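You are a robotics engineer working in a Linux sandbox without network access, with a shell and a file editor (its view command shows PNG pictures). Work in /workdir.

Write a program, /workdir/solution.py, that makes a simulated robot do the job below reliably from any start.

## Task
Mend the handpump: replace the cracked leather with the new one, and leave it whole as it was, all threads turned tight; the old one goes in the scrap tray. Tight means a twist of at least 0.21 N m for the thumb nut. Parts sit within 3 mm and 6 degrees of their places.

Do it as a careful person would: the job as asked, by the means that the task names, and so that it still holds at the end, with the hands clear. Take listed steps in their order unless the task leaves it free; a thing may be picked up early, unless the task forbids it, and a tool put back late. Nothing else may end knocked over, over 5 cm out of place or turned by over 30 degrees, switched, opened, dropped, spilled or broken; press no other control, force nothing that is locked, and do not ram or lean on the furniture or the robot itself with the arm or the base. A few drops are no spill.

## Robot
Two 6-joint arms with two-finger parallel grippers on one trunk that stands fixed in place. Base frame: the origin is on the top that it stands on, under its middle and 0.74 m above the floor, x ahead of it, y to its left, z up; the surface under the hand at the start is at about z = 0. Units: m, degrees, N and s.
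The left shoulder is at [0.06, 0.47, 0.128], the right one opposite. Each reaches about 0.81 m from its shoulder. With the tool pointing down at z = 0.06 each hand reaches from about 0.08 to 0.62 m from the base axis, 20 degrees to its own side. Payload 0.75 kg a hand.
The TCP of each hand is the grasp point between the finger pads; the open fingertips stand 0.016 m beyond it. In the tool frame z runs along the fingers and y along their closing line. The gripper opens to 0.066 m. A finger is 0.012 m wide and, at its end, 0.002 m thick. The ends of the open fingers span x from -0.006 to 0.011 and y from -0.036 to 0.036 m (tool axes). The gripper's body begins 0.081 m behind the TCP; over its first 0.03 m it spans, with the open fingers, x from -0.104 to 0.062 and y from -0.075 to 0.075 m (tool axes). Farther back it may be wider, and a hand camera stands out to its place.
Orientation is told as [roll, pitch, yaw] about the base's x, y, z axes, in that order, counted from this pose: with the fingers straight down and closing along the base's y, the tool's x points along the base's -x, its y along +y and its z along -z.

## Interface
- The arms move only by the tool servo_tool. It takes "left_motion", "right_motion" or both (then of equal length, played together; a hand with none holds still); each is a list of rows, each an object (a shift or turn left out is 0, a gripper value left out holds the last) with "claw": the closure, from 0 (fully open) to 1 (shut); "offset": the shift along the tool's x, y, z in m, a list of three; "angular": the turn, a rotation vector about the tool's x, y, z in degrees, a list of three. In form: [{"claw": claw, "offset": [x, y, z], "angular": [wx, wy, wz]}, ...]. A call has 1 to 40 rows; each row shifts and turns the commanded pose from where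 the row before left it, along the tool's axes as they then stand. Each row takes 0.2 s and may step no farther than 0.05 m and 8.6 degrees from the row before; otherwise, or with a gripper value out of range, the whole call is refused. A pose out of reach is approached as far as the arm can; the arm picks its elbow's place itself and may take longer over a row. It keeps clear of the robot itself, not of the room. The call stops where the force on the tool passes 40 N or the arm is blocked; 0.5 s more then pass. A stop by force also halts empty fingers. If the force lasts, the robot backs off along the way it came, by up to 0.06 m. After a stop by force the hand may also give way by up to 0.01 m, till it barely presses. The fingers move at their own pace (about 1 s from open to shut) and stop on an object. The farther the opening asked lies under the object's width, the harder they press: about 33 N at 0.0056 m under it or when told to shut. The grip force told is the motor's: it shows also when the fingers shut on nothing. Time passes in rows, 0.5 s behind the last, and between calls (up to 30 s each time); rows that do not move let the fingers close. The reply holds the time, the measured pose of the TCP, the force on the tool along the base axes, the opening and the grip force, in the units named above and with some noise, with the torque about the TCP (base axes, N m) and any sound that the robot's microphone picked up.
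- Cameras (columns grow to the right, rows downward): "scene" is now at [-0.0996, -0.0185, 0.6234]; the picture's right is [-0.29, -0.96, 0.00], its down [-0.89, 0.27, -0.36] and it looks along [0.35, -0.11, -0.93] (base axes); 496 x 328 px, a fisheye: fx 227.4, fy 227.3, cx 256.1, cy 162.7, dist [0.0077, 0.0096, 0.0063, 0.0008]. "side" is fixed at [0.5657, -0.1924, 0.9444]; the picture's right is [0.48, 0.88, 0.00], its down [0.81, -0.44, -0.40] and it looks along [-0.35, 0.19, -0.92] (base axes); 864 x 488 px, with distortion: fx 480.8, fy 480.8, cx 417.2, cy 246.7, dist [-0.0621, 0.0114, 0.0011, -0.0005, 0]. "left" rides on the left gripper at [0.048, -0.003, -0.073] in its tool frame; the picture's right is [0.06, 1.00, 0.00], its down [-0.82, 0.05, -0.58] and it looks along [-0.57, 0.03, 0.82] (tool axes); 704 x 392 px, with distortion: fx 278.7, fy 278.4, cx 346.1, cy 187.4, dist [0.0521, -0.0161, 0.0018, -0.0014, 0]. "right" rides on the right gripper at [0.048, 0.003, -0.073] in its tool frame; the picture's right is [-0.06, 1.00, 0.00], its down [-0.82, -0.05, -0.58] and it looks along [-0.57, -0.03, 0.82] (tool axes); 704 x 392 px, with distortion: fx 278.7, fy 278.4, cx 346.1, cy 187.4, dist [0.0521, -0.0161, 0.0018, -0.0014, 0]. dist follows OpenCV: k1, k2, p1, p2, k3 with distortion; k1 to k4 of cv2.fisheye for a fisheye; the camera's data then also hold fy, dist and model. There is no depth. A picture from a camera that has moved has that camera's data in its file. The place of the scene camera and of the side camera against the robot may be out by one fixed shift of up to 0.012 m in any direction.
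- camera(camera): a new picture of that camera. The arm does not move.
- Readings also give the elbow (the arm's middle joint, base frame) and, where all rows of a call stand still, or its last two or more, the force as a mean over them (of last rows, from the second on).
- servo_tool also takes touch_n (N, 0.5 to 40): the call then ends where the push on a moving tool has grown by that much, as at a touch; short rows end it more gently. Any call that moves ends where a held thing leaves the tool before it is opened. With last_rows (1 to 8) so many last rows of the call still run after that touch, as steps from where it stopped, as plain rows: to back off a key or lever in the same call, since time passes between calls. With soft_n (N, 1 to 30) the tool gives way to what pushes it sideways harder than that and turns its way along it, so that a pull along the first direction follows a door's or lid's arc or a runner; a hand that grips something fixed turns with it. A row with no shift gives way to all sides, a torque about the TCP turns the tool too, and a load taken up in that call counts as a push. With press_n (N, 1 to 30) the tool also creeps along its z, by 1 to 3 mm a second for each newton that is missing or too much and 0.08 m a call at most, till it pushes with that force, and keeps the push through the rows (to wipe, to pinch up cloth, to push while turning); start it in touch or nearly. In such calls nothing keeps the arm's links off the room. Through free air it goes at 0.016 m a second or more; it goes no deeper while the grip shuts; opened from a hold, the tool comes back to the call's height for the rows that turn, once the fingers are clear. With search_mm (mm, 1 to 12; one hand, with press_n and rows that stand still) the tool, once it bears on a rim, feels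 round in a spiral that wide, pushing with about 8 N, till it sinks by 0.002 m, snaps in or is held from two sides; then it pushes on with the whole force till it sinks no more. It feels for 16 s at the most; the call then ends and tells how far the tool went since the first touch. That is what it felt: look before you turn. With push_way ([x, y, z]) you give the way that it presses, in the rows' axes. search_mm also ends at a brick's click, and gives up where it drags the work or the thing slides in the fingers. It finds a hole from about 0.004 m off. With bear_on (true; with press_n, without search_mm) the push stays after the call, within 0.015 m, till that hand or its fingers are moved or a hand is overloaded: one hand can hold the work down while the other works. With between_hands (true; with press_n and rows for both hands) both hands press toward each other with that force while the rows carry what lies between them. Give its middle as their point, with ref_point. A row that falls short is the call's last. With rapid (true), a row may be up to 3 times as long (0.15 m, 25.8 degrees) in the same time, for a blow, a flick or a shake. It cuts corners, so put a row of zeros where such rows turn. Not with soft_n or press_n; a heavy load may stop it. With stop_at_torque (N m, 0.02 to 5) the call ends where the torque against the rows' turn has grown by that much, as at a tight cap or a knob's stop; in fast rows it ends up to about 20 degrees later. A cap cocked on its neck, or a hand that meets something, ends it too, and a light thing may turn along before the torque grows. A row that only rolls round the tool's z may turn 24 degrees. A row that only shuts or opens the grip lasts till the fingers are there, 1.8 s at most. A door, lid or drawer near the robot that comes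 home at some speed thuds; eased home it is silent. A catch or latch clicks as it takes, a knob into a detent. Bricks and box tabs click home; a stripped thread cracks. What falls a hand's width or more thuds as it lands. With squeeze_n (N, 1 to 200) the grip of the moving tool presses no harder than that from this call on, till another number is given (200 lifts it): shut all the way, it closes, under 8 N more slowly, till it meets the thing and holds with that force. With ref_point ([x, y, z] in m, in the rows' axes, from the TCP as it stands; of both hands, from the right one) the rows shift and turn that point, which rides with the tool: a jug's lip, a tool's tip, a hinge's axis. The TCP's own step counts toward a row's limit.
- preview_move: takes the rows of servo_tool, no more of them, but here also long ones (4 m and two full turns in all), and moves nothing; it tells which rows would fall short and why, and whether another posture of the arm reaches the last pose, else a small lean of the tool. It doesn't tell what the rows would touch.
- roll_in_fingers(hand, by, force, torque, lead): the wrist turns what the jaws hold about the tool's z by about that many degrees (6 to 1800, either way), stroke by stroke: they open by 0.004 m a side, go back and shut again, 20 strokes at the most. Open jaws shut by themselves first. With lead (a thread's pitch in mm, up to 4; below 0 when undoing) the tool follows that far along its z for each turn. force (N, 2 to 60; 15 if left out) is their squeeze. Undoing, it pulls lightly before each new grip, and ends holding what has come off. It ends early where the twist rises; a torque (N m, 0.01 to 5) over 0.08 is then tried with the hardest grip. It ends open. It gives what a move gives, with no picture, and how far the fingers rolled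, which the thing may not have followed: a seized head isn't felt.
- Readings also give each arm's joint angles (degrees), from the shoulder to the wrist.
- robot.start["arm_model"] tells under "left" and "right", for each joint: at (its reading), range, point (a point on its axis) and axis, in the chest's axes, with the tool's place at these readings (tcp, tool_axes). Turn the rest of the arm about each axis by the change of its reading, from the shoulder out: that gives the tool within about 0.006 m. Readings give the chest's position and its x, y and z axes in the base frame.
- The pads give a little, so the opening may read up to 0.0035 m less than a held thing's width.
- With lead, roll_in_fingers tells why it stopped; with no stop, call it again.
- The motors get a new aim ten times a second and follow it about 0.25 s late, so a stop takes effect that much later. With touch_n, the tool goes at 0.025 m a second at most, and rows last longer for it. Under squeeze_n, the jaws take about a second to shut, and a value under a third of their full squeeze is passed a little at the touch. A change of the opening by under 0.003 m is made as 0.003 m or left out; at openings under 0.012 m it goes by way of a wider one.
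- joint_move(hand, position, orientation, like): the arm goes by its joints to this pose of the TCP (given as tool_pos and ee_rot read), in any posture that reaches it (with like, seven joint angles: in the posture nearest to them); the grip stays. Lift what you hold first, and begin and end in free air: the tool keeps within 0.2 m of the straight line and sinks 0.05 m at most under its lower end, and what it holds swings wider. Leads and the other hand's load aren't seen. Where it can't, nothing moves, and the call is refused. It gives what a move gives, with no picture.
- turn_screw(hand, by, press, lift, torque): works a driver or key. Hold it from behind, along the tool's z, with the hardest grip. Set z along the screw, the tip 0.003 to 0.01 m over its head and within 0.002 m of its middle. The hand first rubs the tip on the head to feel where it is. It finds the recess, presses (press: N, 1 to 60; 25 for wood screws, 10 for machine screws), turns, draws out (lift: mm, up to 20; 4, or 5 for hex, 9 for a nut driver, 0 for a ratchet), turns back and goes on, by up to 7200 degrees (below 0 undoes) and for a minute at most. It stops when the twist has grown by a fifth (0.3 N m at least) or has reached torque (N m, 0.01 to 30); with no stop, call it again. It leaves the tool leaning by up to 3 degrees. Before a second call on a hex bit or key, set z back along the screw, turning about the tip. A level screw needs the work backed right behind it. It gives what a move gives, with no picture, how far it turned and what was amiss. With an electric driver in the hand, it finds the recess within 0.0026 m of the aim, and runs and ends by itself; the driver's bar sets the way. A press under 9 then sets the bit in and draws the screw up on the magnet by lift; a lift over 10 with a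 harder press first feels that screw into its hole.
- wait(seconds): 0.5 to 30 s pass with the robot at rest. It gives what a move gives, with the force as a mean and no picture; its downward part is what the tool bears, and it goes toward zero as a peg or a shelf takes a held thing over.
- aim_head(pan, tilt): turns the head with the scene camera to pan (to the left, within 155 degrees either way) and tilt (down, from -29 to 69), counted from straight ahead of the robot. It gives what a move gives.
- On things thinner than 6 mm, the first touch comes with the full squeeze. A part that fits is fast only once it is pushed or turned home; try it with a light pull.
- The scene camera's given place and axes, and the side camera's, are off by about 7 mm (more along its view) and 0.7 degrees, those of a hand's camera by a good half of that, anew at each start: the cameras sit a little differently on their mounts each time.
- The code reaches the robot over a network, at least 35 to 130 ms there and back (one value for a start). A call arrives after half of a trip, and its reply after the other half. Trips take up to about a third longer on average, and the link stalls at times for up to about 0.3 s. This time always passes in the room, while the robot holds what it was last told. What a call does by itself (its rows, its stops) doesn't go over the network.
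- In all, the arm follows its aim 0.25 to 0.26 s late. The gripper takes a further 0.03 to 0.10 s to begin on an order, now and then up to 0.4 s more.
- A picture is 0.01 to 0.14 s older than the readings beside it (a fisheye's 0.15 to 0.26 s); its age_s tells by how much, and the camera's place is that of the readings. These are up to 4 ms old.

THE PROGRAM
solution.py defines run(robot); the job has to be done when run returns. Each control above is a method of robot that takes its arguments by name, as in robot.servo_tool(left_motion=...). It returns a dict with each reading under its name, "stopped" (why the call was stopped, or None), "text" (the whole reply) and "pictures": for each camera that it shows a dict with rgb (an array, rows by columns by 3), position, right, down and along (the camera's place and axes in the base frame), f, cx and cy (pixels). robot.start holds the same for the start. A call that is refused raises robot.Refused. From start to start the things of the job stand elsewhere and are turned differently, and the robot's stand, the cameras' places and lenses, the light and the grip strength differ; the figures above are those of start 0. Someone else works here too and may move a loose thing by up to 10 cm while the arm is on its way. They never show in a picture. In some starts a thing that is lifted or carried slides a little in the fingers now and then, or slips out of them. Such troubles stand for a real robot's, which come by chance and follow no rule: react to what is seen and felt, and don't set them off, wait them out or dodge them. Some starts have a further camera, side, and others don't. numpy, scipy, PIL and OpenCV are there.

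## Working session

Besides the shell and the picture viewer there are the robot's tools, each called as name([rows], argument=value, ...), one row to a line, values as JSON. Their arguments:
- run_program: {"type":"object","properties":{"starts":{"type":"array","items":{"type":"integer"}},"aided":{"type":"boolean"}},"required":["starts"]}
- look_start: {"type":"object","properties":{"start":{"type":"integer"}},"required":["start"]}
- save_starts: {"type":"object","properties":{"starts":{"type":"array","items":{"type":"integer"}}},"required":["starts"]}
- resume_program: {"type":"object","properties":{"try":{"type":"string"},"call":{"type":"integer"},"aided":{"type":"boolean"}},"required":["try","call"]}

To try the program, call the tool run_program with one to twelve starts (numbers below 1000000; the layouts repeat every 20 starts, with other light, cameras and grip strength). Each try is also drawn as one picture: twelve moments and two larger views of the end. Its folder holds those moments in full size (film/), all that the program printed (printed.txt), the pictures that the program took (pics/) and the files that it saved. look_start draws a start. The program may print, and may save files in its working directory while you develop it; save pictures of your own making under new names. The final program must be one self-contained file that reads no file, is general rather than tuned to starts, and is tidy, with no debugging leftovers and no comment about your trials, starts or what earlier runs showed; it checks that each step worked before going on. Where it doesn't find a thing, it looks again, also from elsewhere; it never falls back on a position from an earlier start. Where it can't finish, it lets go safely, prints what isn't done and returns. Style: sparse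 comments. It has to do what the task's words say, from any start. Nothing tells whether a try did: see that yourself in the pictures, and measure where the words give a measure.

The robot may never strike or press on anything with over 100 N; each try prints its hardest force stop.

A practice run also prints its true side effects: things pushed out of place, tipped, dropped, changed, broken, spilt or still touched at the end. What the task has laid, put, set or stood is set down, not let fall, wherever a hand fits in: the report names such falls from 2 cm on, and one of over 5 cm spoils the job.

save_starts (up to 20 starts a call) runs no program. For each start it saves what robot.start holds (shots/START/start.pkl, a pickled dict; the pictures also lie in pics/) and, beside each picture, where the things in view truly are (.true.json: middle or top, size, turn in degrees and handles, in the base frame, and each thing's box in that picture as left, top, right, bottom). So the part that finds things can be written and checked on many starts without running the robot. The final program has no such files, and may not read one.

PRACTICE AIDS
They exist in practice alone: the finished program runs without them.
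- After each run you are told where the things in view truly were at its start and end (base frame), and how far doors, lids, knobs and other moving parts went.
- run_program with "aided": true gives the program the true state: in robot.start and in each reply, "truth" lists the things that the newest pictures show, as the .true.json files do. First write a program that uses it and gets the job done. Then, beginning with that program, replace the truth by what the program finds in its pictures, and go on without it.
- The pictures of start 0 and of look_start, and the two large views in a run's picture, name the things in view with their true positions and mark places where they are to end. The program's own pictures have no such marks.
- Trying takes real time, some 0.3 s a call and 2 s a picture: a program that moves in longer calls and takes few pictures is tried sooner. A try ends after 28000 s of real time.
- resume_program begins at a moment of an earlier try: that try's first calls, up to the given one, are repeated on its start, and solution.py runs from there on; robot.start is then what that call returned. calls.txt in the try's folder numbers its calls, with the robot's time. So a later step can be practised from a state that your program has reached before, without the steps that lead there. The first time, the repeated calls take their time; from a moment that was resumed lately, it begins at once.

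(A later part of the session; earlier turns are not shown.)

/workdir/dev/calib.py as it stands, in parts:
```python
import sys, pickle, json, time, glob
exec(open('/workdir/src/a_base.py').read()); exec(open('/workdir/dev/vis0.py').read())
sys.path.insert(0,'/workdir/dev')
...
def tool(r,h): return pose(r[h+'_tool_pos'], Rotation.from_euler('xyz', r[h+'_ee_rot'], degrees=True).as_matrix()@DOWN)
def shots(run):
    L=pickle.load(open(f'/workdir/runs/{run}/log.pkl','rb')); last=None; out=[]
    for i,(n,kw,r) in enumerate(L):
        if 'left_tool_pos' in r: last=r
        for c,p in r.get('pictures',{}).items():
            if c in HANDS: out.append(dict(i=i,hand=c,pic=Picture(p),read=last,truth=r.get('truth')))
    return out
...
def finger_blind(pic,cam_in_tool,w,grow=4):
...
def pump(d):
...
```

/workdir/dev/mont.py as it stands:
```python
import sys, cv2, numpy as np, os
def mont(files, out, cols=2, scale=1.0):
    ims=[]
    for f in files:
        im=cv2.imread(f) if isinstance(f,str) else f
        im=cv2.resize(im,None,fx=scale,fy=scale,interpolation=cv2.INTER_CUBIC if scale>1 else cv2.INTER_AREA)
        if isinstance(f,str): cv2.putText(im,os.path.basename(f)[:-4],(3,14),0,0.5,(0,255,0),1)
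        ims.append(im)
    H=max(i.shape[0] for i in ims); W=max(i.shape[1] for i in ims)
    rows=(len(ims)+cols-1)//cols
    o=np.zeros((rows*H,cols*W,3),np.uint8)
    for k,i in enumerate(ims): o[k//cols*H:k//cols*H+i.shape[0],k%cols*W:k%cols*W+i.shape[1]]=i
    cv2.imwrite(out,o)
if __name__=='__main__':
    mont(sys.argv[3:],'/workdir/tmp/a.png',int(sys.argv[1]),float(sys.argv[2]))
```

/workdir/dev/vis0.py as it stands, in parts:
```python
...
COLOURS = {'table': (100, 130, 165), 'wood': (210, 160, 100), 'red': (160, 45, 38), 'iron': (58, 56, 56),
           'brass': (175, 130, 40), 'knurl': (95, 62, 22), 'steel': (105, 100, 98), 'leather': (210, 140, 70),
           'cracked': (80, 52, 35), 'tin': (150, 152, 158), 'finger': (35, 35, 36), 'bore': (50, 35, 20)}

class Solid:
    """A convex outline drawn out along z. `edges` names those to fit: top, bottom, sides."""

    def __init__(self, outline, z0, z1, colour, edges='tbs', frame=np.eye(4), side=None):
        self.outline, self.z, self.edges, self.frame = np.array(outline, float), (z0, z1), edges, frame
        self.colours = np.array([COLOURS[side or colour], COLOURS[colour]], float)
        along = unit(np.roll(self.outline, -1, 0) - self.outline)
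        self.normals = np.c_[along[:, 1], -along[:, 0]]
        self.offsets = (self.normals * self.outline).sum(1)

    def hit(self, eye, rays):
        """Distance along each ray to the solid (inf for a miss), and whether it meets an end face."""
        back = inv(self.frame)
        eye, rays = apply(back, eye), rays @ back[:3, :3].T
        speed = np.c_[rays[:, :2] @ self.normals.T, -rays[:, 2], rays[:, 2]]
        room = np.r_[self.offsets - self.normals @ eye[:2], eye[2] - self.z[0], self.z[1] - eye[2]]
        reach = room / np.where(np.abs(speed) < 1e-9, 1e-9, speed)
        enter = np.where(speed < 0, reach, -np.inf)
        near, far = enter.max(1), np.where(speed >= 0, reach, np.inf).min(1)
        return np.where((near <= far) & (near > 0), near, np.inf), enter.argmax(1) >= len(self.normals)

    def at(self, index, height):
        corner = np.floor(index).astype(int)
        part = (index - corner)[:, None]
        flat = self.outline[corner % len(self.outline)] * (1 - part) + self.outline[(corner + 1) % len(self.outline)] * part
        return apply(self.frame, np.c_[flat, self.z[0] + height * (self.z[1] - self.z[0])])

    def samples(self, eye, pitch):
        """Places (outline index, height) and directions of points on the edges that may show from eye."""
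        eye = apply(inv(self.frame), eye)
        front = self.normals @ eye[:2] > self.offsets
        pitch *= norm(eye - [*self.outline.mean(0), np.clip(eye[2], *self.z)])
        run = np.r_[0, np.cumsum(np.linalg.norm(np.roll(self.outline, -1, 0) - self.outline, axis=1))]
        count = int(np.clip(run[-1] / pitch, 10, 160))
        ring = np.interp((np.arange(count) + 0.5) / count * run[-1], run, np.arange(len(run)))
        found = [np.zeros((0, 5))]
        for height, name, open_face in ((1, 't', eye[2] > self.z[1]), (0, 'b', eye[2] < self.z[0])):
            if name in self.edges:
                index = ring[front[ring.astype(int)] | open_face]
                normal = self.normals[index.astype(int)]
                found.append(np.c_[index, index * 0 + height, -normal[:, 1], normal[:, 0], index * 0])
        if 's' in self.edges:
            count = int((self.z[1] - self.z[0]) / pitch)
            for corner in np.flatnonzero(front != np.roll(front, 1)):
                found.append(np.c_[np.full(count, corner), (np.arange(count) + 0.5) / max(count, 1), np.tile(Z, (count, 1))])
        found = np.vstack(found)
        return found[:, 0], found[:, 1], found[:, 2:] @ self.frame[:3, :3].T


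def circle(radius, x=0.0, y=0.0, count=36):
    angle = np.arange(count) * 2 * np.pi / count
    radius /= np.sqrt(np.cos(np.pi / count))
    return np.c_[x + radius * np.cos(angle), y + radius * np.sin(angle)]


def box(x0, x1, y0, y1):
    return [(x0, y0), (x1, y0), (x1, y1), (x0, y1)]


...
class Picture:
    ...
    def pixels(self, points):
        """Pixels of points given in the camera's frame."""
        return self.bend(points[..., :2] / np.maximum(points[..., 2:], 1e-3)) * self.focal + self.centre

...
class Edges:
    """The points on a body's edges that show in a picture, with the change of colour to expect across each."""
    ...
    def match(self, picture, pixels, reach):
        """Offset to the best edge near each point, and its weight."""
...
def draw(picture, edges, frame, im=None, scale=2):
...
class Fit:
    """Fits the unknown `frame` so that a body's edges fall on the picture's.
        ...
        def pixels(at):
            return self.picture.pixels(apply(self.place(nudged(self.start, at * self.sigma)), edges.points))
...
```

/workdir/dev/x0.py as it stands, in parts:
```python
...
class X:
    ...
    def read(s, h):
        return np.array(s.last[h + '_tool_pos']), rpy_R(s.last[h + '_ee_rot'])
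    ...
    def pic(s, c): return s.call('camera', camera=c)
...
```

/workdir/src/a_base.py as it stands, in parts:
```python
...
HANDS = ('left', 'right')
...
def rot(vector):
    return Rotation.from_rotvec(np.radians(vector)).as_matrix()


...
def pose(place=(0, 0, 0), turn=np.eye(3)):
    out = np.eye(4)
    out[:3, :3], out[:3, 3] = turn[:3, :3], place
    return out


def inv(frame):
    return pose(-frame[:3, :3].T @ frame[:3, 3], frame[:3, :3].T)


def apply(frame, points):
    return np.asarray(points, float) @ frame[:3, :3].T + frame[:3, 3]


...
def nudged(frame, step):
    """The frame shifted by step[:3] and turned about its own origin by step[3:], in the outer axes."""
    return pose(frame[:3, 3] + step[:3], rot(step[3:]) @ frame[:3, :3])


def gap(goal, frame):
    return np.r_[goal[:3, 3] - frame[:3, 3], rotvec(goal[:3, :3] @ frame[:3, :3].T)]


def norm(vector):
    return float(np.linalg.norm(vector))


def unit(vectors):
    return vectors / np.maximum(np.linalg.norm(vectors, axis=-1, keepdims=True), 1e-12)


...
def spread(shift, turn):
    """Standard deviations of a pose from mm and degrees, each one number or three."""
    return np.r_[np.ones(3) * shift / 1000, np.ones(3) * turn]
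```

View /workdir/tmp/a.png

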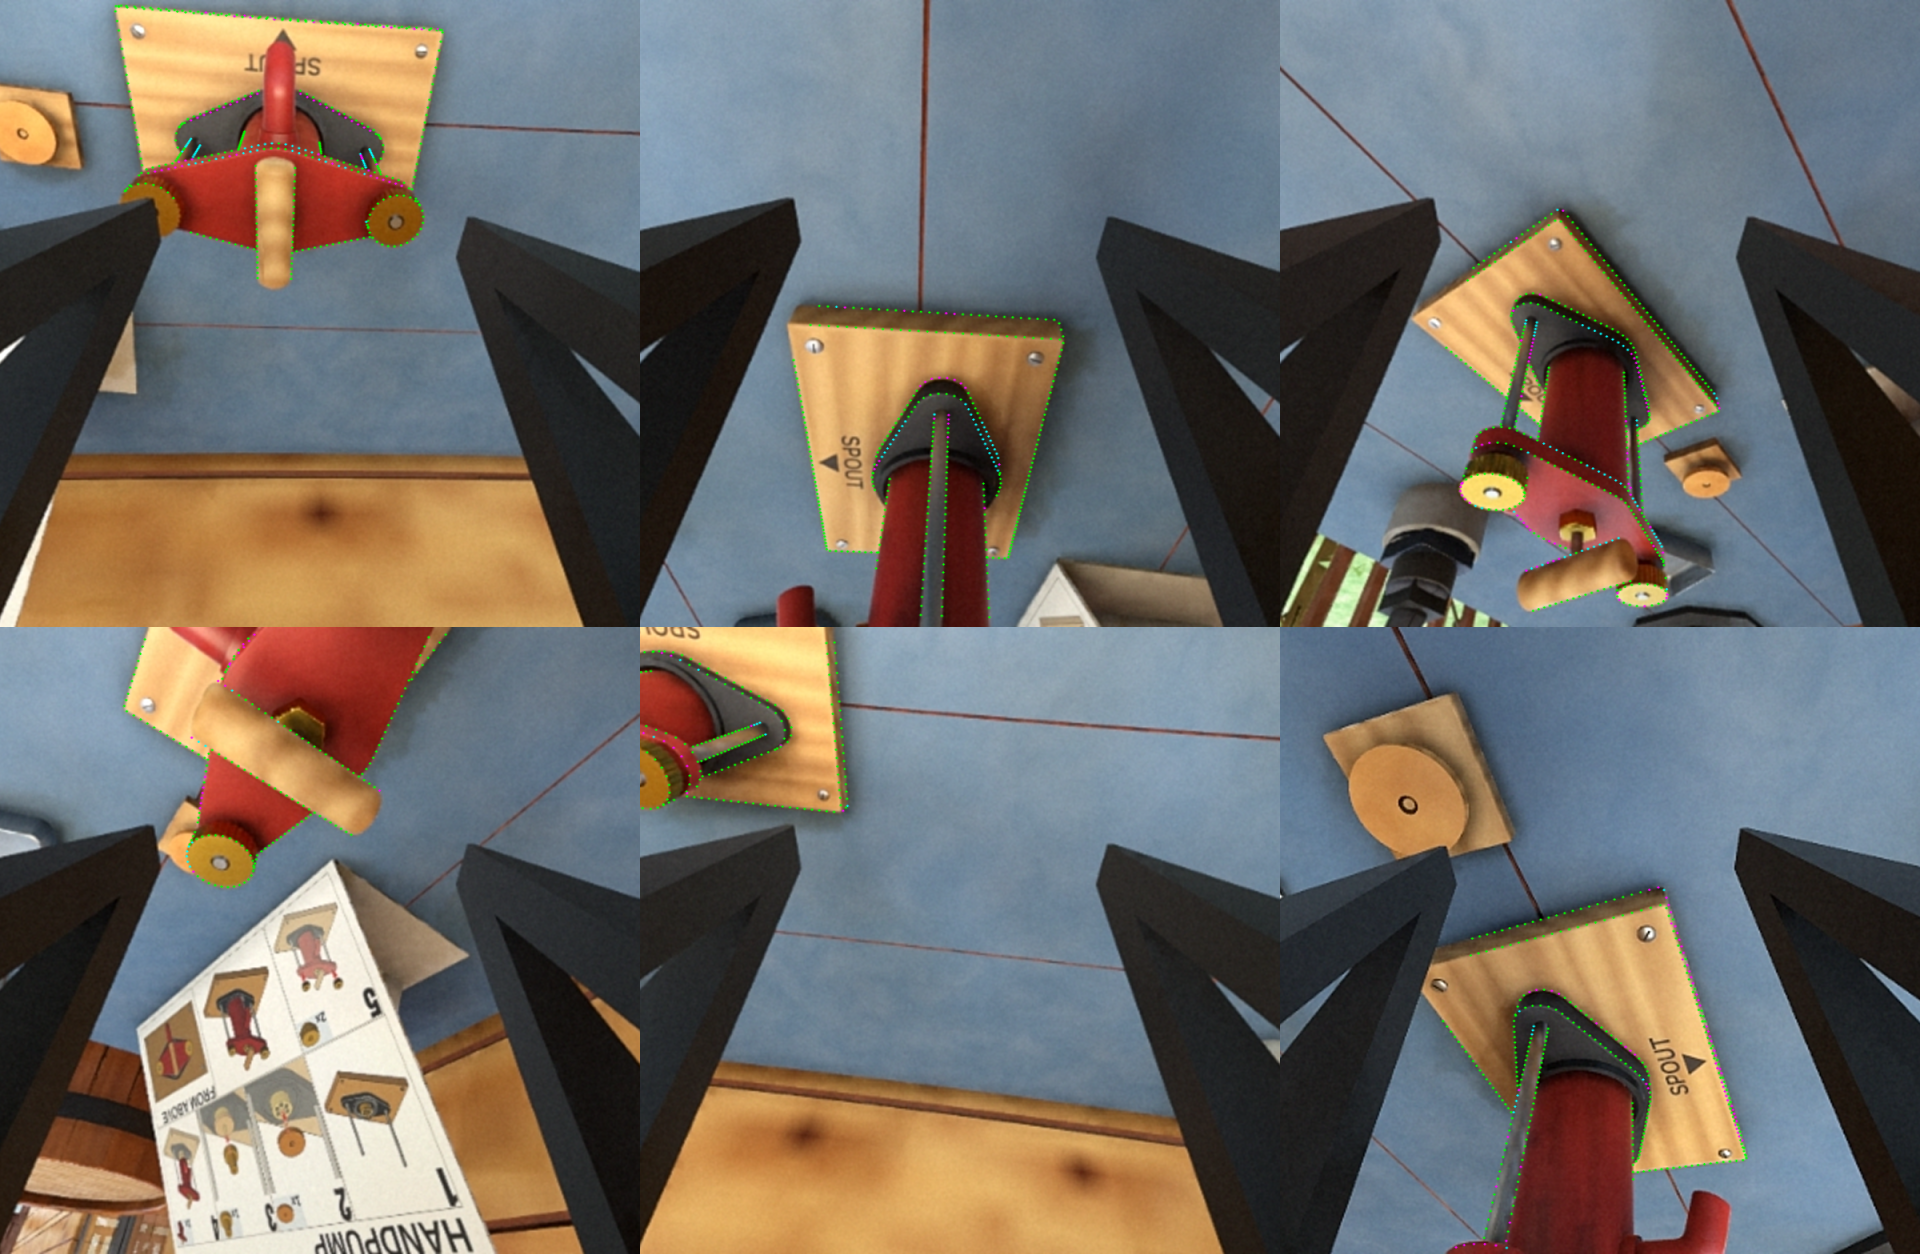

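```bash
cd /workdir && cat > dev/c2.py <<'EOF'
exec(open('/workdir/dev/calib.py').read())
from scipy.optimize import least_squares
D=pickle.load(open('tmp/D.pkl','rb'))
V=shots('003_start1')[:40]
P=pose((.275,.1,0)); S=pump(D); rows={h:[] for h in HANDS}
for v in V:
    h=v['hand']; pic=v['pic']; T=tool(v['read'],h); M=inv(T)@pic.told
    f=Fit(pic,S,inv(P)@pic.told,spread(6,2.5),inv,blind=finger_blind(pic,M,v['read'][h+'_grip_width'],12))
    f=Fit(pic,S,f.frame,spread(6,2.5),inv,blind=finger_blind(pic,M,v['read'][h+'_grip_width'],12))
    if f.count>140: rows[h].append((np.array(v['read'][h+'_joint angles'])[[0,1,3,4,5,6]],pic.told,P@f.frame,T,v['i']))
pickle.dump(rows,open('tmp/rows.pkl','wb'))
EOF
python3 dev/c2.py; cat > dev/c3.py <<'EOF'
exec(open('/workdir/dev/calib.py').read())
rows=pickle.load(open('tmp/rows.pkl','rb'))
def chain(h,q):
    s=-1 if h=='left' else 1
    T=pose((.06,-s*.47,.128)); out=[]
    for a,ax,off in zip(q,(s*Z,Y,Y,s*Z,Y,s*Z),((0,0,0),(0,0,0),(.0595,0,.3),(0,0,.2),(0,0,.1),(0,0,.1048))):
        T=T@pose(off,rot(ax*a)); out.append((T,T[:3,:3]@ax))
    return out,T@pose((0,0,.095))
def grav(h,q):
    ch,T=chain(h,q)
    ms=[(1,(.02,0,.2),.8),(2,(0,0,.1),.32),(3,(0,0,.05),.41),(4,(0,0,.04),.11),(5,(-.015,0,.0),.6)]
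    return np.array([sum(np.cross(apply(ch[j][0],c)-ch[i][0][:3,3],[0,0,-9.81*m])@ch[i][1] for j,c,m in ms if j>=i) for i in range(6)])
for h in HANDS:
  print(h, 'FK err', np.abs([gap(chain(h,q)[1],T) for q,_,_,T,_ in rows[h]]).max(0))
  for mode in (0,1,2):
    A=[];b=[]
    for q,told,true,T,i in rows[h]:
        ch,_=chain(h,q); g=grav(h,q)
        J=np.array([np.r_[np.cross(ax,told[:3,3]-Tj[:3,3])*np.pi/180,ax] for Tj,ax in ch]).T
        R=told[:3,:3]; Mt=np.zeros((6,6)); Mt[:3,:3]=T[:3,:3]*1e-3; Mt[3:,3:]=T[:3,:3]
        cols=[J,Mt]
        if mode>=1: cols.append((J*g)[:,1:5])
        if mode>=2: cols.append((J*np.tanh(g/.05))[:,3:6])
        W=np.r_[[2000]*3,[7]*3]
        A.append(np.hstack(cols)*W[:,None]); b.append(gap(true,told)*W)
    A=np.vstack(A); b=np.concatenate(b); n=A.shape[1]
    pr=np.r_[[1/2]*6,[1/3]*3,[1/.4]*3,[1/2]*(n-12)]
    x=np.linalg.solve(A.T@A+np.diag(pr**2),A.T@b); r=((b-A@x).reshape(-1,6)/W)*[1e3,1e3,1e3,1,1,1]
    print(mode,x.round(2)); print('  rms',r.std(0))
  for rr,row in zip(r,rows[h]): print(row[4],rr.round(2),grav(h,row[0]).round(2))
EOF
python3 dev/c3.py
```

```text
left FK err [0.0006 0.0004 0.0007 0.1071 0.1236 0.1303]
0 [-0.77  0.48 -0.83  0.19  2.1  -0.63 -1.03  1.85  0.8  -0.31 -0.13 -0.07]
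  rms [0.8002 1.2215 0.6929 0.1541 0.141  0.0833]
1 [-0.76  0.85  0.01  0.18  2.01 -0.63 -0.87  1.86  0.34 -0.29 -0.12 -0.07 -0.07 -0.24 -0.89  0.23]
  rms [0.7422 1.147  0.5568 0.1861 0.1277 0.0679]
2 [-0.76  0.81 -0.08  0.17  2.07 -0.65 -0.9   1.86  0.69 -0.28 -0.12 -0.06 -0.06 -0.23  0.19  0.05 -0.09  0.04  0.56]
  rms [0.7387 1.1164 0.5635 0.1724 0.1268 0.0768]
3 [ 1.19 -0.55  1.13 -0.03  0.09 -0.03] [ 0.    5.33  3.28  0.08  0.03 -0.  ]
5 [ 1.25 -0.06  0.63 -0.01  0.23  0.05] [ 0.    5.27  3.42  0.08  0.01 -0.  ]
7 [ 1.06  1.65  0.28 -0.16  0.14  0.04] [ 0.    3.79  3.44  0.08  0.04 -0.  ]
9 [ 0.73  2.06  0.76 -0.17  0.22  0.1 ] [ 0.    2.83  3.21  0.04  0.07 -0.  ]
11 [ 0.83  2.52  0.47 -0.4   0.02  0.08] [ 0.    3.61  2.95  0.21 -0.09 -0.03]
13 [-0.44  0.74 -0.77 -0.04 -0.16 -0.02] [ 0.    2.91  3.22 -0.06  0.06 -0.  ]
15 [ 0.48 -1.77  0.98  0.51  0.03 -0.22] [ 0.    2.6   3.24 -0.19  0.13  0.04]
17 [-0.11  1.16 -0.58 -0.07 -0.09  0.06] [ 0.    3.25  3.47 -0.07  0.07 -0.  ]
19 [-0.74  0.9  -0.43 -0.11 -0.07  0.06] [ 0.    4.68  3.48 -0.05  0.07  0.  ]
21 [-0.15  0.03 -0.01  0.08  0.03 -0.02] [ 0.    4.82  3.43 -0.08  0.03 -0.  ]
23 [ 0.81 -0.82  0.11  0.11  0.15 -0.06] [ 0.    5.24  3.4  -0.09 -0.01 -0.  ]
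25 [ 0.44 -1.4  -0.99  0.04  0.18 -0.1 ] [ 0.    5.73  3.22 -0.08 -0.01 -0.  ]
27 [ 1.32 -0.85 -0.37  0.11  0.16 -0.05] [ 0.    5.42  3.37 -0.09 -0.03  0.  ]
29 [-0.68  0.1   0.53 -0.06 -0.12 -0.03] [ 0.    6.41  3.22  0.07 -0.12 -0.  ]
31 [-0.88 -0.15  0.56 -0.09 -0.2  -0.04] [ 0.    6.7   3.14  0.08 -0.15 -0.  ]
33 [-0.76  0.04 -0.35 -0.07  0.16  0.04] [ 0.    4.84  3.65 -0.05  0.25  0.  ]
35 [ 0.53 -0.48  0.22  0.05  0.06 -0.12] [0.   5.5  3.47 0.06 0.07 0.01]
37 [ 0.13 -0.8   0.06  0.28 -0.07 -0.02] [ 0.    5.42  3.41 -0.11  0.01  0.01]
39 [ 0.71 -0.56  0.02  0.03  0.13 -0.04] [0.   4.18 3.47 0.02 0.1  0.01]
41 [-0.59 -0.68  0.26 -0.    0.05 -0.1 ] [0.   6.02 3.52 0.04 0.12 0.01]
43 [ 1.21 -1.3  -0.52  0.09 -0.11  0.07] [ 0.    2.08  3.47 -0.02  0.12  0.01]
right FK err [0.0005 0.0004 0.0004 0.0914 0.0928 0.1341]
0 [ 1.35  0.45 -0.7  -3.39 -0.63 -1.31  0.17  1.15 -6.18 -0.08  0.48 -0.1 ]
  rms [0.8627 0.5445 0.6536 0.0883 0.0999 0.1361]
1 [ 1.34  0.16 -0.03 -3.39 -0.62 -1.32  0.33  1.22 -6.19 -0.08  0.58 -0.1   0.04 -0.2  -0.71 -0.72]
  rms [0.8196 0.4739 0.6554 0.0801 0.102  0.1337]
2 [ 1.34  0.16 -0.06 -3.4  -0.4  -1.33  0.46  1.27 -6.24 -0.1   0.64 -0.1   0.04 -0.19 -0.32 -0.56 -0.08 -0.32 -0.64]
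  rms [0.8073 0.4812 0.6559 0.0712 0.1079 0.1308]
0 [-1.58  0.85  0.16 -0.15 -0.27 -0.16] [ 0.    6.4   3.06  0.07  0.04 -0.  ]
45 [ 0.88 -0.8   0.19 -0.    0.08 -0.05] [0.   5.22 3.35 0.04 0.09 0.  ]
47 [ 0.67 -0.51  0.85  0.03  0.09 -0.14] [ 0.    6.08  3.46  0.02  0.09 -0.  ]
49 [0.72 0.01 1.08 0.1  0.09 0.03] [ 0.    6.35  3.46  0.06  0.07 -0.  ]
51 [-0.44  0.95  0.98 -0.04  0.22  0.09] [ 0.    5.96  3.32  0.05  0.06 -0.  ]
53 [-0.72  0.38 -0.81  0.06 -0.07  0.1 ] [ 0.    5.74  3.32  0.01  0.08 -0.  ]
55 [-0.45  0.03 -0.77 -0.07  0.03  0.08] [ 0.    6.14  3.44 -0.04  0.08 -0.  ]
57 [-0.37  0.15 -0.58 -0.01  0.07  0.23] [ 0.    6.11  3.35 -0.04  0.08 -0.  ]
61 [-1.35 -0.23 -0.75 -0.08 -0.03  0.17] [ 0.    6.07  3.24  0.01  0.1  -0.  ]
63 [-0.28 -0.41 -0.51 -0.05 -0.04  0.13] [ 0.    5.98  3.48  0.    0.07 -0.  ]
65 [ 0.76  0.53  0.55  0.1   0.02 -0.16] [ 0.    7.66  3.32 -0.03  0.08 -0.  ]
67 [ 0.73  0.28 -0.25  0.05 -0.04 -0.08] [ 0.    7.5   3.52 -0.1   0.21  0.  ]
69 [ 0.43 -0.04 -0.25 -0.09 -0.03 -0.16] [ 0.    7.09  3.68  0.07  0.34 -0.  ]
71 [ 0.82  0.35  0.53 -0.03  0.09 -0.11] [ 0.    6.82  3.44  0.15  0.13 -0.  ]
```

```bash
cd /workdir && python3 - <<'EOF'
s=open('dev/vis0.py').read()
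a=s.index('class Solid:'); b=s.index('def circle(')
s=s[:a]+'''class Solid:
    """A convex outline drawn out along z, to `top` if it tapers. `edges` names those to fit: top, bottom, sides."""

    def __init__(self, outline, z0, z1, colour, edges='tbs', frame=np.eye(4), side=None, top=None):
        count = len(outline)
        self.edges = edges
        self.low = apply(frame, np.c_[outline, np.full(count, z0)])
        self.high = apply(frame, np.c_[outline if top is None else top, np.full(count, z1)])
        self.colours = np.array([COLOURS[side or colour], COLOURS[colour]], float)
        self.along = np.roll(self.low, -1, 0) - self.low
        self.normals = np.vstack([unit(np.cross(self.along, self.high - self.low)), -frame[:3, 2], frame[:3, 2]])
        self.offsets = (self.normals * np.vstack([self.low, self.low[0], self.high[0]])).sum(1)

    def hit(self, eye, rays):
        """Distance along each ray to the solid (inf for a miss), and whether it meets an end face."""
        speed = rays @ self.normals.T
        reach = (self.offsets - self.normals @ eye) / np.where(np.abs(speed) < 1e-9, 1e-9, speed)
        enter = np.where(speed < 0, reach, -np.inf)
        near, far = enter.max(1), np.where(speed >= 0, reach, np.inf).min(1)
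        return np.where((near <= far) & (near > 0), near, np.inf), enter.argmax(1) >= len(self.low)

    def at(self, index, height):
        corner = np.floor(index).astype(int)
        part, height = (index - corner)[:, None], height[:, None]
        first, second = (self.low[k] * (1 - height) + self.high[k] * height for k in (corner, (corner + 1) % len(self.low)))
        return first * (1 - part) + second * part

    def samples(self, eye, pitch):
        """Places (outline index, height) and directions of points on the edges that may show from eye."""
        facing = self.normals @ eye > self.offsets
        front = facing[:-2]
        pitch *= norm(eye - (self.low + self.high).mean(0) / 2)
        found = [np.zeros((0, 5))]
        for height, name, ring in ((1, 't', self.high), (0, 'b', self.low)):
            if name in self.edges:
                run = np.r_[0, np.cumsum(np.linalg.norm(np.roll(ring, -1, 0) - ring, axis=1))]
                count = int(np.clip(run[-1] / pitch, 10, 160))
                index = np.interp((np.arange(count) + 0.5) / count * run[-1], run, np.arange(len(run)))
                index = index[front[index.astype(int)] | facing[height - 2]]
                found.append(np.c_[index, index * 0 + height, unit(self.along[index.astype(int)])])
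        if 's' in self.edges:
            for corner in np.flatnonzero(front != np.roll(front, 1)):
                way = self.high[corner] - self.low[corner]
                count = min(int(norm(way) / pitch), 40)
                heights = (np.arange(count) + 0.5) / max(count, 1)
                found.append(np.c_[np.full(count, corner), heights, np.tile(unit(way), (count, 1))])
        found = np.vstack(found)
        return found[:, 0], found[:, 1], found[:, 2:]


'''+s[b:]
open('dev/vis0.py','w').write(s)
EOF
cat > dev/c4.py <<'EOF'
exec(open('/workdir/dev/calib.py').read())
def fingers(d,w):
    out=[]
    for s in (-1,1):
        def sec(x0,x1,y0,y1): return box(x0,x1,*sorted((s*(w/2+y0),s*(w/2+y1))))
        out.append(Solid(sec(d['xb2'],d['xf2'],d['yi2'],d['yo2']),-.03,d['zt'],'finger','ts',top=sec(d['xb'],d['xf'],d['yi'],d['yo'])))
        out.append(Solid(sec(-.03,.036,.003,.022),-.085,-.03,'finger','',top=sec(d['xb2'],d['xf2'],d['yi2'],d['yo2'])))
    return out
F=dict(xb=-.005,xf=.006,yi=0,yo=.001,zt=.016,xb2=-.016,xf2=.024,yi2=.0015,yo2=.015)
V=[]
for s in range(20):
    d=pickle.load(open(f'shots/{s}/start.pkl','rb'))
    for h in HANDS: V.append(dict(hand=h,pic=Picture(d['pictures'][h]),read=d,i=s))
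nob=lambda px: np.zeros(len(px),bool)
for rep in range(2):
    views=[]
    for v in V:
        h=v['hand']; pic=v['pic']; M=inv(tool(v['read'],h))@pic.told; v['M']=M; v['blind']=nob
        f=Fit(pic,fingers(F,.066),M,spread(3,.4),inv)
        v['cam']=f.frame
        if rep: print(v['i'],h,M[:3,3],round(f.support,2),f.count,(gap(f.frame,M)*[1e3,1e3,1e3,1,1,1]).round(1))
        if f.support>.3: views.append(v)
    # bundle with the mount prior
    free=[k for k in F if k not in ('yi',)]
    for reach in (6,4,3,2,2,2):
        S=fingers(F,.066); Sd=[fingers({**F,k:F[k]+1e-4},.066) for k in free]
        n=len(free); H=np.eye(n)/.003**2; g=np.zeros(n); parts=[]; rs=[]; sg=spread(2.5,.25)
        for v in views:
            e=Edges(v['pic'],S,inv(v['cam']),[],nob)
            def pts(SS):
                P=np.zeros_like(e.points)
                for k in np.unique(e.rows[:,0]).astype(int):
                    m=e.rows[:,0]==k; P[m]=SS[k].at(e.rows[m,1],e.rows[m,2])
                return P
            pr=lambda cam,P:(v['pic'].pixels(apply(inv(cam),P))*e.normals).sum(1)
            b=pr(v['cam'],e.points)
            Jd=np.array([(pr(v['cam'],pts(s))-b)/1e-4 for s in Sd]).T
            Jc=np.array([(pr(nudged(v['cam'],a*sg*.01),e.points)-b)/.01 for a in np.eye(6)]).T
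            off,w=e.match(v['pic'],v['pic'].pixels(apply(inv(v['cam']),e.points)),reach)
            w=w/(1+(off/(.35*reach))**2)**2; rs.append(off[w>.2])
            A=(Jc.T*w)@Jc+np.eye(6); B=(Jc.T*w)@Jd; a=(Jc.T*w)@off-gap(v['cam'],v['M'])/sg
            H+=(Jd.T*w)@Jd-B.T@np.linalg.solve(A,B); g+=(Jd.T*w)@off-B.T@np.linalg.solve(A,a); parts.append((A,B,a))
        dd=np.linalg.solve(H,g)
        for k,x in zip(free,dd): F[k]+=x
        for v,(A,B,a) in zip(views,parts): v['cam']=nudged(v['cam'],np.linalg.solve(A,a-B@dd)*sg)
    print(len(views),np.concatenate(rs).std(),{k:round(float(F[k]),4) for k in F})
    E=np.array([gap(v['cam'],v['M']) for v in views])*[1e3,1e3,1e3,1,1,1]; print(E.mean(0),E.std(0))
S=fingers(F,.066)
ims=[draw(v['pic'],Edges(v['pic'],S,inv(v['cam']),[],nob),inv(v['cam']))[150:,100:1300] for v in views[3::10]]
mont(ims[:4],'tmp/a.png',2,0.7)
EOF
python3 dev/c4.py | awk 'NR<8 || NR>40'
```

```text
40 0.35741802796488464 {'xb': 0.0008, 'xf': 0.0107, 'yi': 0.0, 'yo': -0.0015, 'zt': 0.0119, 'xb2': -0.0128, 'xf2': 0.0273, 'yi2': 0.002, 'yo2': 0.0218}
[-0.1107  0.1651  0.0963 -0.0276 -0.0009 -0.0138] [2.5863 2.2456 2.8238 0.1339 0.0819 0.0825]
0 left [ 0.0477 -0.0034 -0.0727] 0.54 80 [ 0.  -1.3 -4.2 -0.  -0.1  0. ]
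0 right [ 0.0469  0.0033 -0.0735] 0.56 92 [-1.5 -3.8  3.3  0.3  0.1 -0.1]
1 left [ 0.0477 -0.0024 -0.0728] 0.55 89 [-0.5  0.4  0.2 -0.1 -0.1  0. ]
1 right [ 0.0481  0.002  -0.0732] 0.51 80 [ 1.3  1.  -4.6 -0.1  0.1 -0. ]
2 left [ 0.0477 -0.0034 -0.0728] 0.52 86 [ 1.4  2.8  0.8 -0.3 -0.1  0.1]
19 left [ 0.0481 -0.0024 -0.0729] 0.62 95 [-5.8  1.9  6.8 -0.2 -0.1  0. ]
19 right [ 0.0476  0.002  -0.0734] 0.54 86 [ 0.5  0.9 -1.3 -0.1 -0.   0.1]
40 0.17990488837856017 {'xb': 0.0047, 'xf': 0.0133, 'yi': 0.0, 'yo': -0.0039, 'zt': 0.0052, 'xb2': -0.0068, 'xf2': 0.0275, 'yi2': -0.001, 'yo2': 0.0182}
[-0.0591  0.2096  0.0579 -0.0427 -0.001   0.0179] [2.6623 2.2201 2.8446 0.1393 0.0815 0.1044]
```

View /workdir/tmp/a.png

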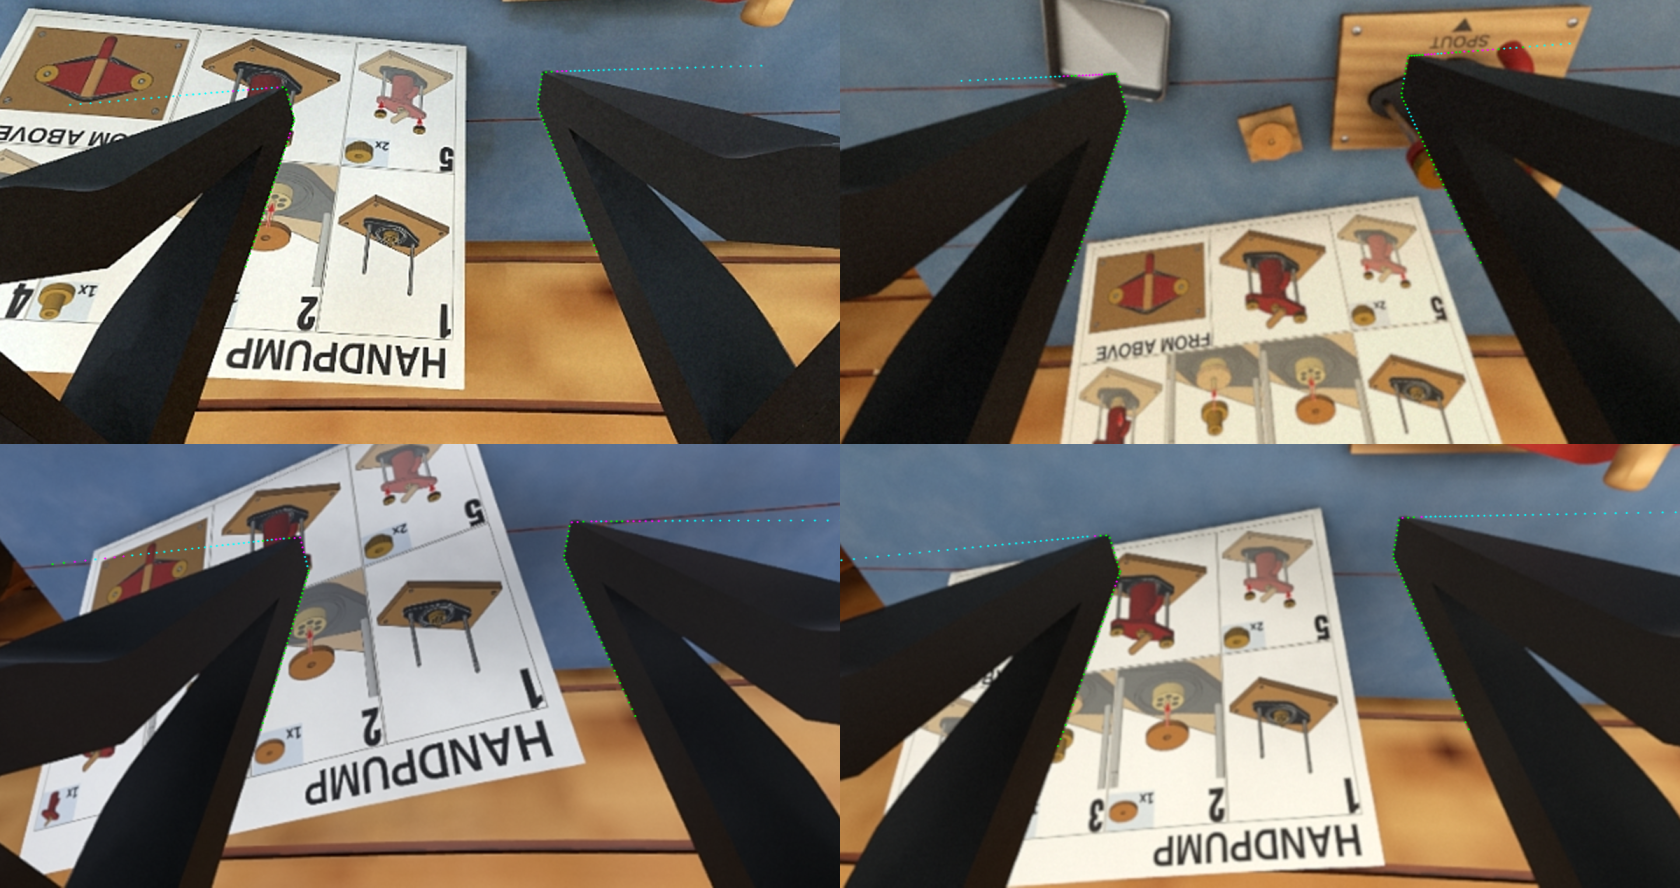

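```bash
cd /workdir && python3 - <<'EOF'
s=open('dev/c4.py').read()
s=s.replace("F=dict(xb=-.005,xf=.006,yi=0,yo=.001,zt=.016,xb2=-.016,xf2=.024,yi2=.0015,yo2=.015)","F=dict(xb=-.0025,xf=.007,yi=0,yo=.0006,zt=.016,xb2=-.014,xf2=.021,yi2=.0015,yo2=.015); F0=dict(F)")
s=s.replace("free=[k for k in F if k not in ('yi',)]","free=[k for k in F if k not in ('yi','yo','yi2')]")
s=s.replace("g=np.zeros(n); parts","g=np.array([F0[k]-F[k] for k in free])/.003**2; parts")
s=s.replace("for reach in (6,4,3,2,2,2):","for reach in (12,8,6,4,3,2,2,2):")
s+='''
for v in shots('003_start1')[-10:]:
    h=v['hand']; pic=v['pic']; M=inv(tool(v['read'],h))@pic.told; w=v['read'][h+'_grip_width']
    f=Fit(pic,fingers(F,w),M,spread(3,.25),inv)
    print(h,w,round(f.support,2),f.count,(gap(f.frame,M)*[1e3,1e3,1e3,1,1,1]).round(1))
'''
open('dev/c4.py','w').write(s)
EOF
python3 dev/c4.py | awk 'NR<8 || NR>40'
```

```text
40 0.17379794990012623 {'xb': -0.001, 'xf': 0.0093, 'yi': 0.0, 'yo': 0.0006, 'zt': 0.0154, 'xb2': -0.0115, 'xf2': 0.0197, 'yi2': 0.0015, 'yo2': 0.0161}
[-0.091   0.2232 -0.07   -0.0578 -0.0024 -0.0185] [2.9645 2.2533 3.2208 0.2143 0.2151 0.2281]
0 left [ 0.0477 -0.0034 -0.0727] 0.96 151 [ 0.5 -1.  -5.3  0.1 -0.2  0.1]
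0 right [ 0.0469  0.0033 -0.0735] 0.79 136 [-1.1 -3.8  2.9  0.3  0.2 -0.2]
1 left [ 0.0477 -0.0024 -0.0728] 0.96 159 [ 0.   0.2 -0.3 -0.1 -0.2 -0.2]
1 right [ 0.0481  0.002  -0.0732] 0.9 141 [ 1.6  1.  -5.4 -0.2  0.2  0.1]
2 left [ 0.0477 -0.0034 -0.0728] 0.95 158 [ 2.   2.8  0.5 -0.3 -0.1  0.1]
19 left [ 0.0481 -0.0024 -0.0729] 0.94 166 [-5.3  2.   6.6 -0.2 -0.3  0. ]
19 right [ 0.0476  0.002  -0.0734] 0.98 156 [ 1.1  0.9 -1.7 -0.2 -0.2  0.1]
40 0.17084988145667226 {'xb': -0.001, 'xf': 0.0093, 'yi': 0.0, 'yo': 0.0006, 'zt': 0.0155, 'xb2': -0.0115, 'xf2': 0.0197, 'yi2': 0.0015, 'yo2': 0.0162}
[-0.0908  0.2229 -0.07   -0.0582 -0.0024 -0.0185] [2.9658 2.2516 3.2199 0.2138 0.2148 0.2294]
right 0.066 0.96 151 [ 2.2  2.3 -5.5 -0.1  0.1 -0.1]
right 0.066 0.96 149 [ 1.   1.1 -5.8 -0.1  0.1  0.1]
right 0.066 0.93 145 [ 2.   1.  -4.2 -0.1  0.2  0.1]
left 0.066 0.88 146 [-0.6  1.   0.1 -0.   0.  -0. ]
left 0.066 0.86 142 [-0.8  1.1  0.  -0.  -0.1 -0.1]
left 0.066 0.87 144 [-0.8  1.   0.  -0.  -0.1 -0.1]
right 0.044 0.64 107 [-0.1 -0.5 -2.5  0.   0.2  0. ]
right 0.026 0.43 75 [-0.8 -0.5 -0.5 -0.   0.1  0. ]
left 0.066 0.87 145 [-0.8  1.   0.1 -0.  -0.1 -0.1]
right 0.0 0.34 38 [-1.2 -0.3 -0.5  0.   0.   0. ]
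```

View /workdir/tmp/a.png

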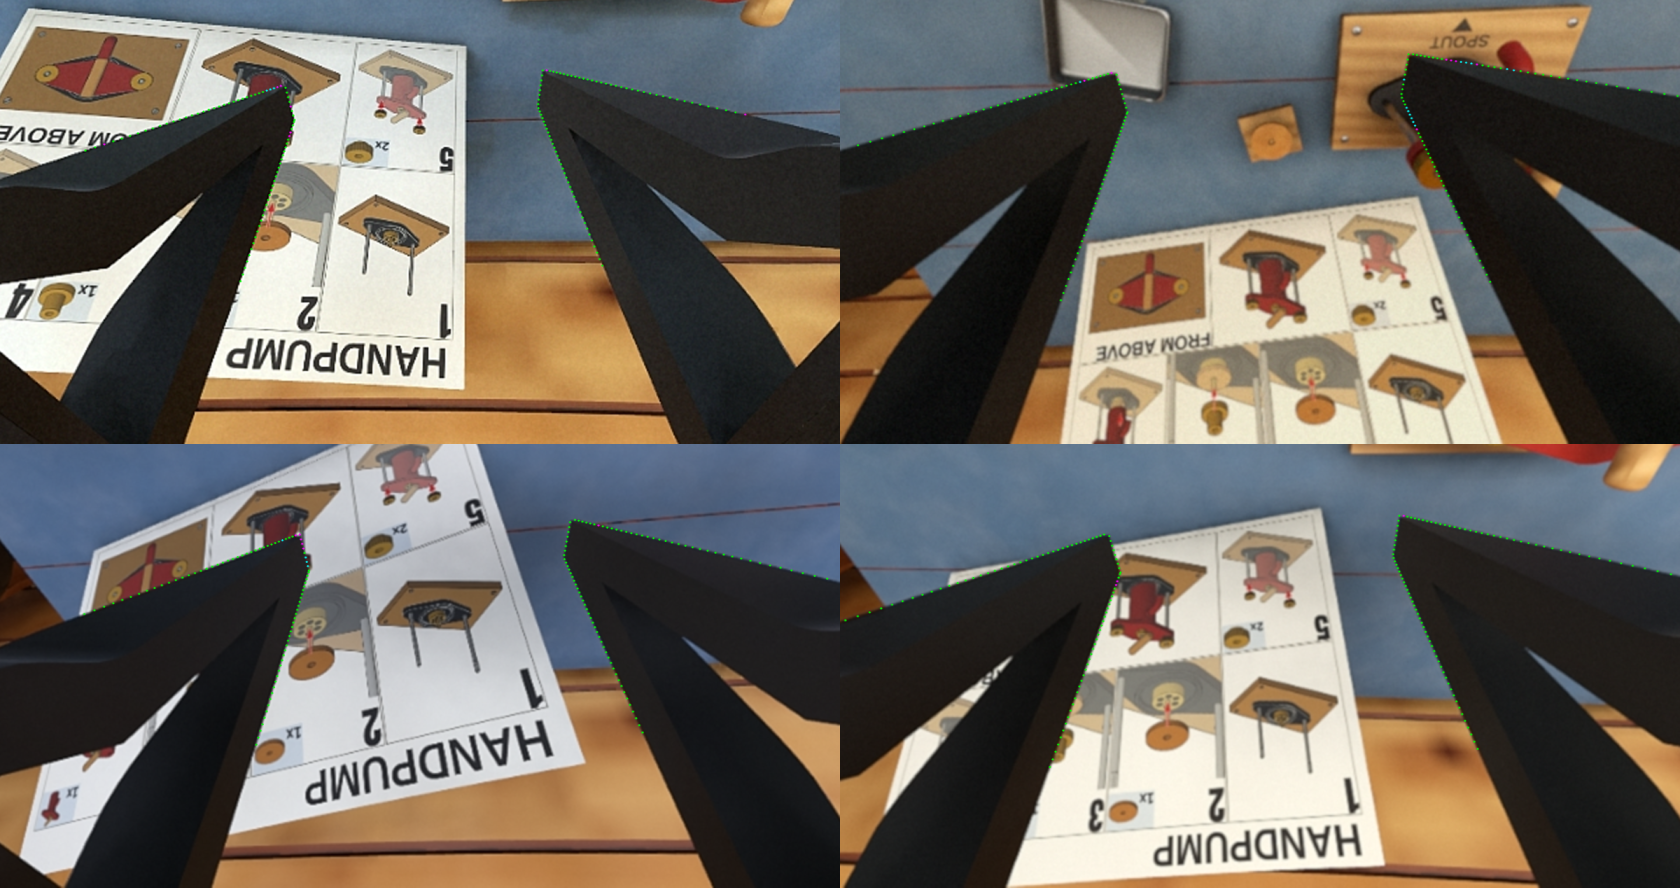

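```bash
cd /workdir && cat > dev/c5.py <<'EOF'
s=open('/workdir/dev/c4.py').read()
exec(s[:s.index('V=[]')])
F={'xb': -0.001, 'xf': 0.0093, 'yi': 0.0, 'yo': 0.0006, 'zt': 0.0155, 'xb2': -0.0115, 'xf2': 0.0197, 'yi2': 0.0015, 'yo2': 0.0162}
V=shots('003_start1'); M0={v['hand']:inv(tool(v['read'],v['hand']))@v['pic'].told for v in V[:2]}
ims=[]
for v in V[-10:]:
    h=v['hand']; pic=v['pic']; M=M0[h]; w=v['read'][h+'_grip_width']
    if h=='left': continue
    w={.026:.0264,.044:.0442}.get(w,w)
    for extra in (-.001,0,.001,.002):
        f=Fit(pic,fingers(F,w+extra),nudged(M,np.array([.0016,.001,-.0054,0,0,0])),spread(3,.05),inv,blind=lambda px:(px[:,1]<170)&(abs(px[:,0]-350)>w*1400+45))
        print(h,w,extra,round(f.support,2),f.count,(gap(f.frame,M)*[1e3,1e3,1e3,1,1,1]).round(1))
    S=fingers(F,w); cam=nudged(M,np.array([.0016,.001,-.0054,-.2,.2,.1]))
    ims.append(draw(pic,Edges(pic,S,inv(cam),[],lambda px: px[:,0]<0),inv(cam))[200:,100:1300])
mont(ims[-4:],'tmp/a.png',2,0.7)
EOF
python3 dev/c5.py | tail -16
```

```text
right 0.066 -0.001 0.85 106 [ 1.2  1.1 -3.6 -0.   0.   0. ]
right 0.066 0 0.88 107 [ 1.9  1.2 -5.2 -0.   0.   0. ]
right 0.066 0.001 0.89 107 [ 2.6  1.2 -6.9 -0.   0.   0. ]
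right 0.066 0.002 0.87 102 [ 3.3  1.2 -8.5 -0.   0.   0. ]
right 0.0442 -0.001 0.56 75 [ 1.   1.2 -3.5  0.   0.   0. ]
right 0.0442 0 0.62 81 [ 1.9  1.3 -5.5  0.   0.   0. ]
right 0.0442 0.001 0.66 84 [ 2.7  1.3 -7.6  0.   0.   0. ]
right 0.0442 0.002 0.63 77 [ 3.3  1.1 -8.4  0.   0.   0. ]
right 0.0264 -0.001 0.39 54 [ 1.6  0.9 -5.3 -0.   0.   0. ]
right 0.0264 0 0.41 56 [ 1.7  1.4 -5.4 -0.   0.   0. ]
right 0.0264 0.001 0.42 55 [ 2.1  1.  -5.4 -0.   0.   0. ]
right 0.0264 0.002 0.4 51 [ 2.5  1.  -5.9  0.   0.  -0. ]
right 0.0 -0.001 0.34 25 [ 1.8  0.7 -5.3 -0.   0.   0. ]
right 0.0 0 0.38 34 [ 2.1  1.1 -5.2 -0.   0.  -0. ]
right 0.0 0.001 0.31 39 [ 2.3  0.7 -5.1 -0.   0.   0. ]
right 0.0 0.002 0.26 34 [ 2.5  0.6 -5.1 -0.   0.   0. ]
```

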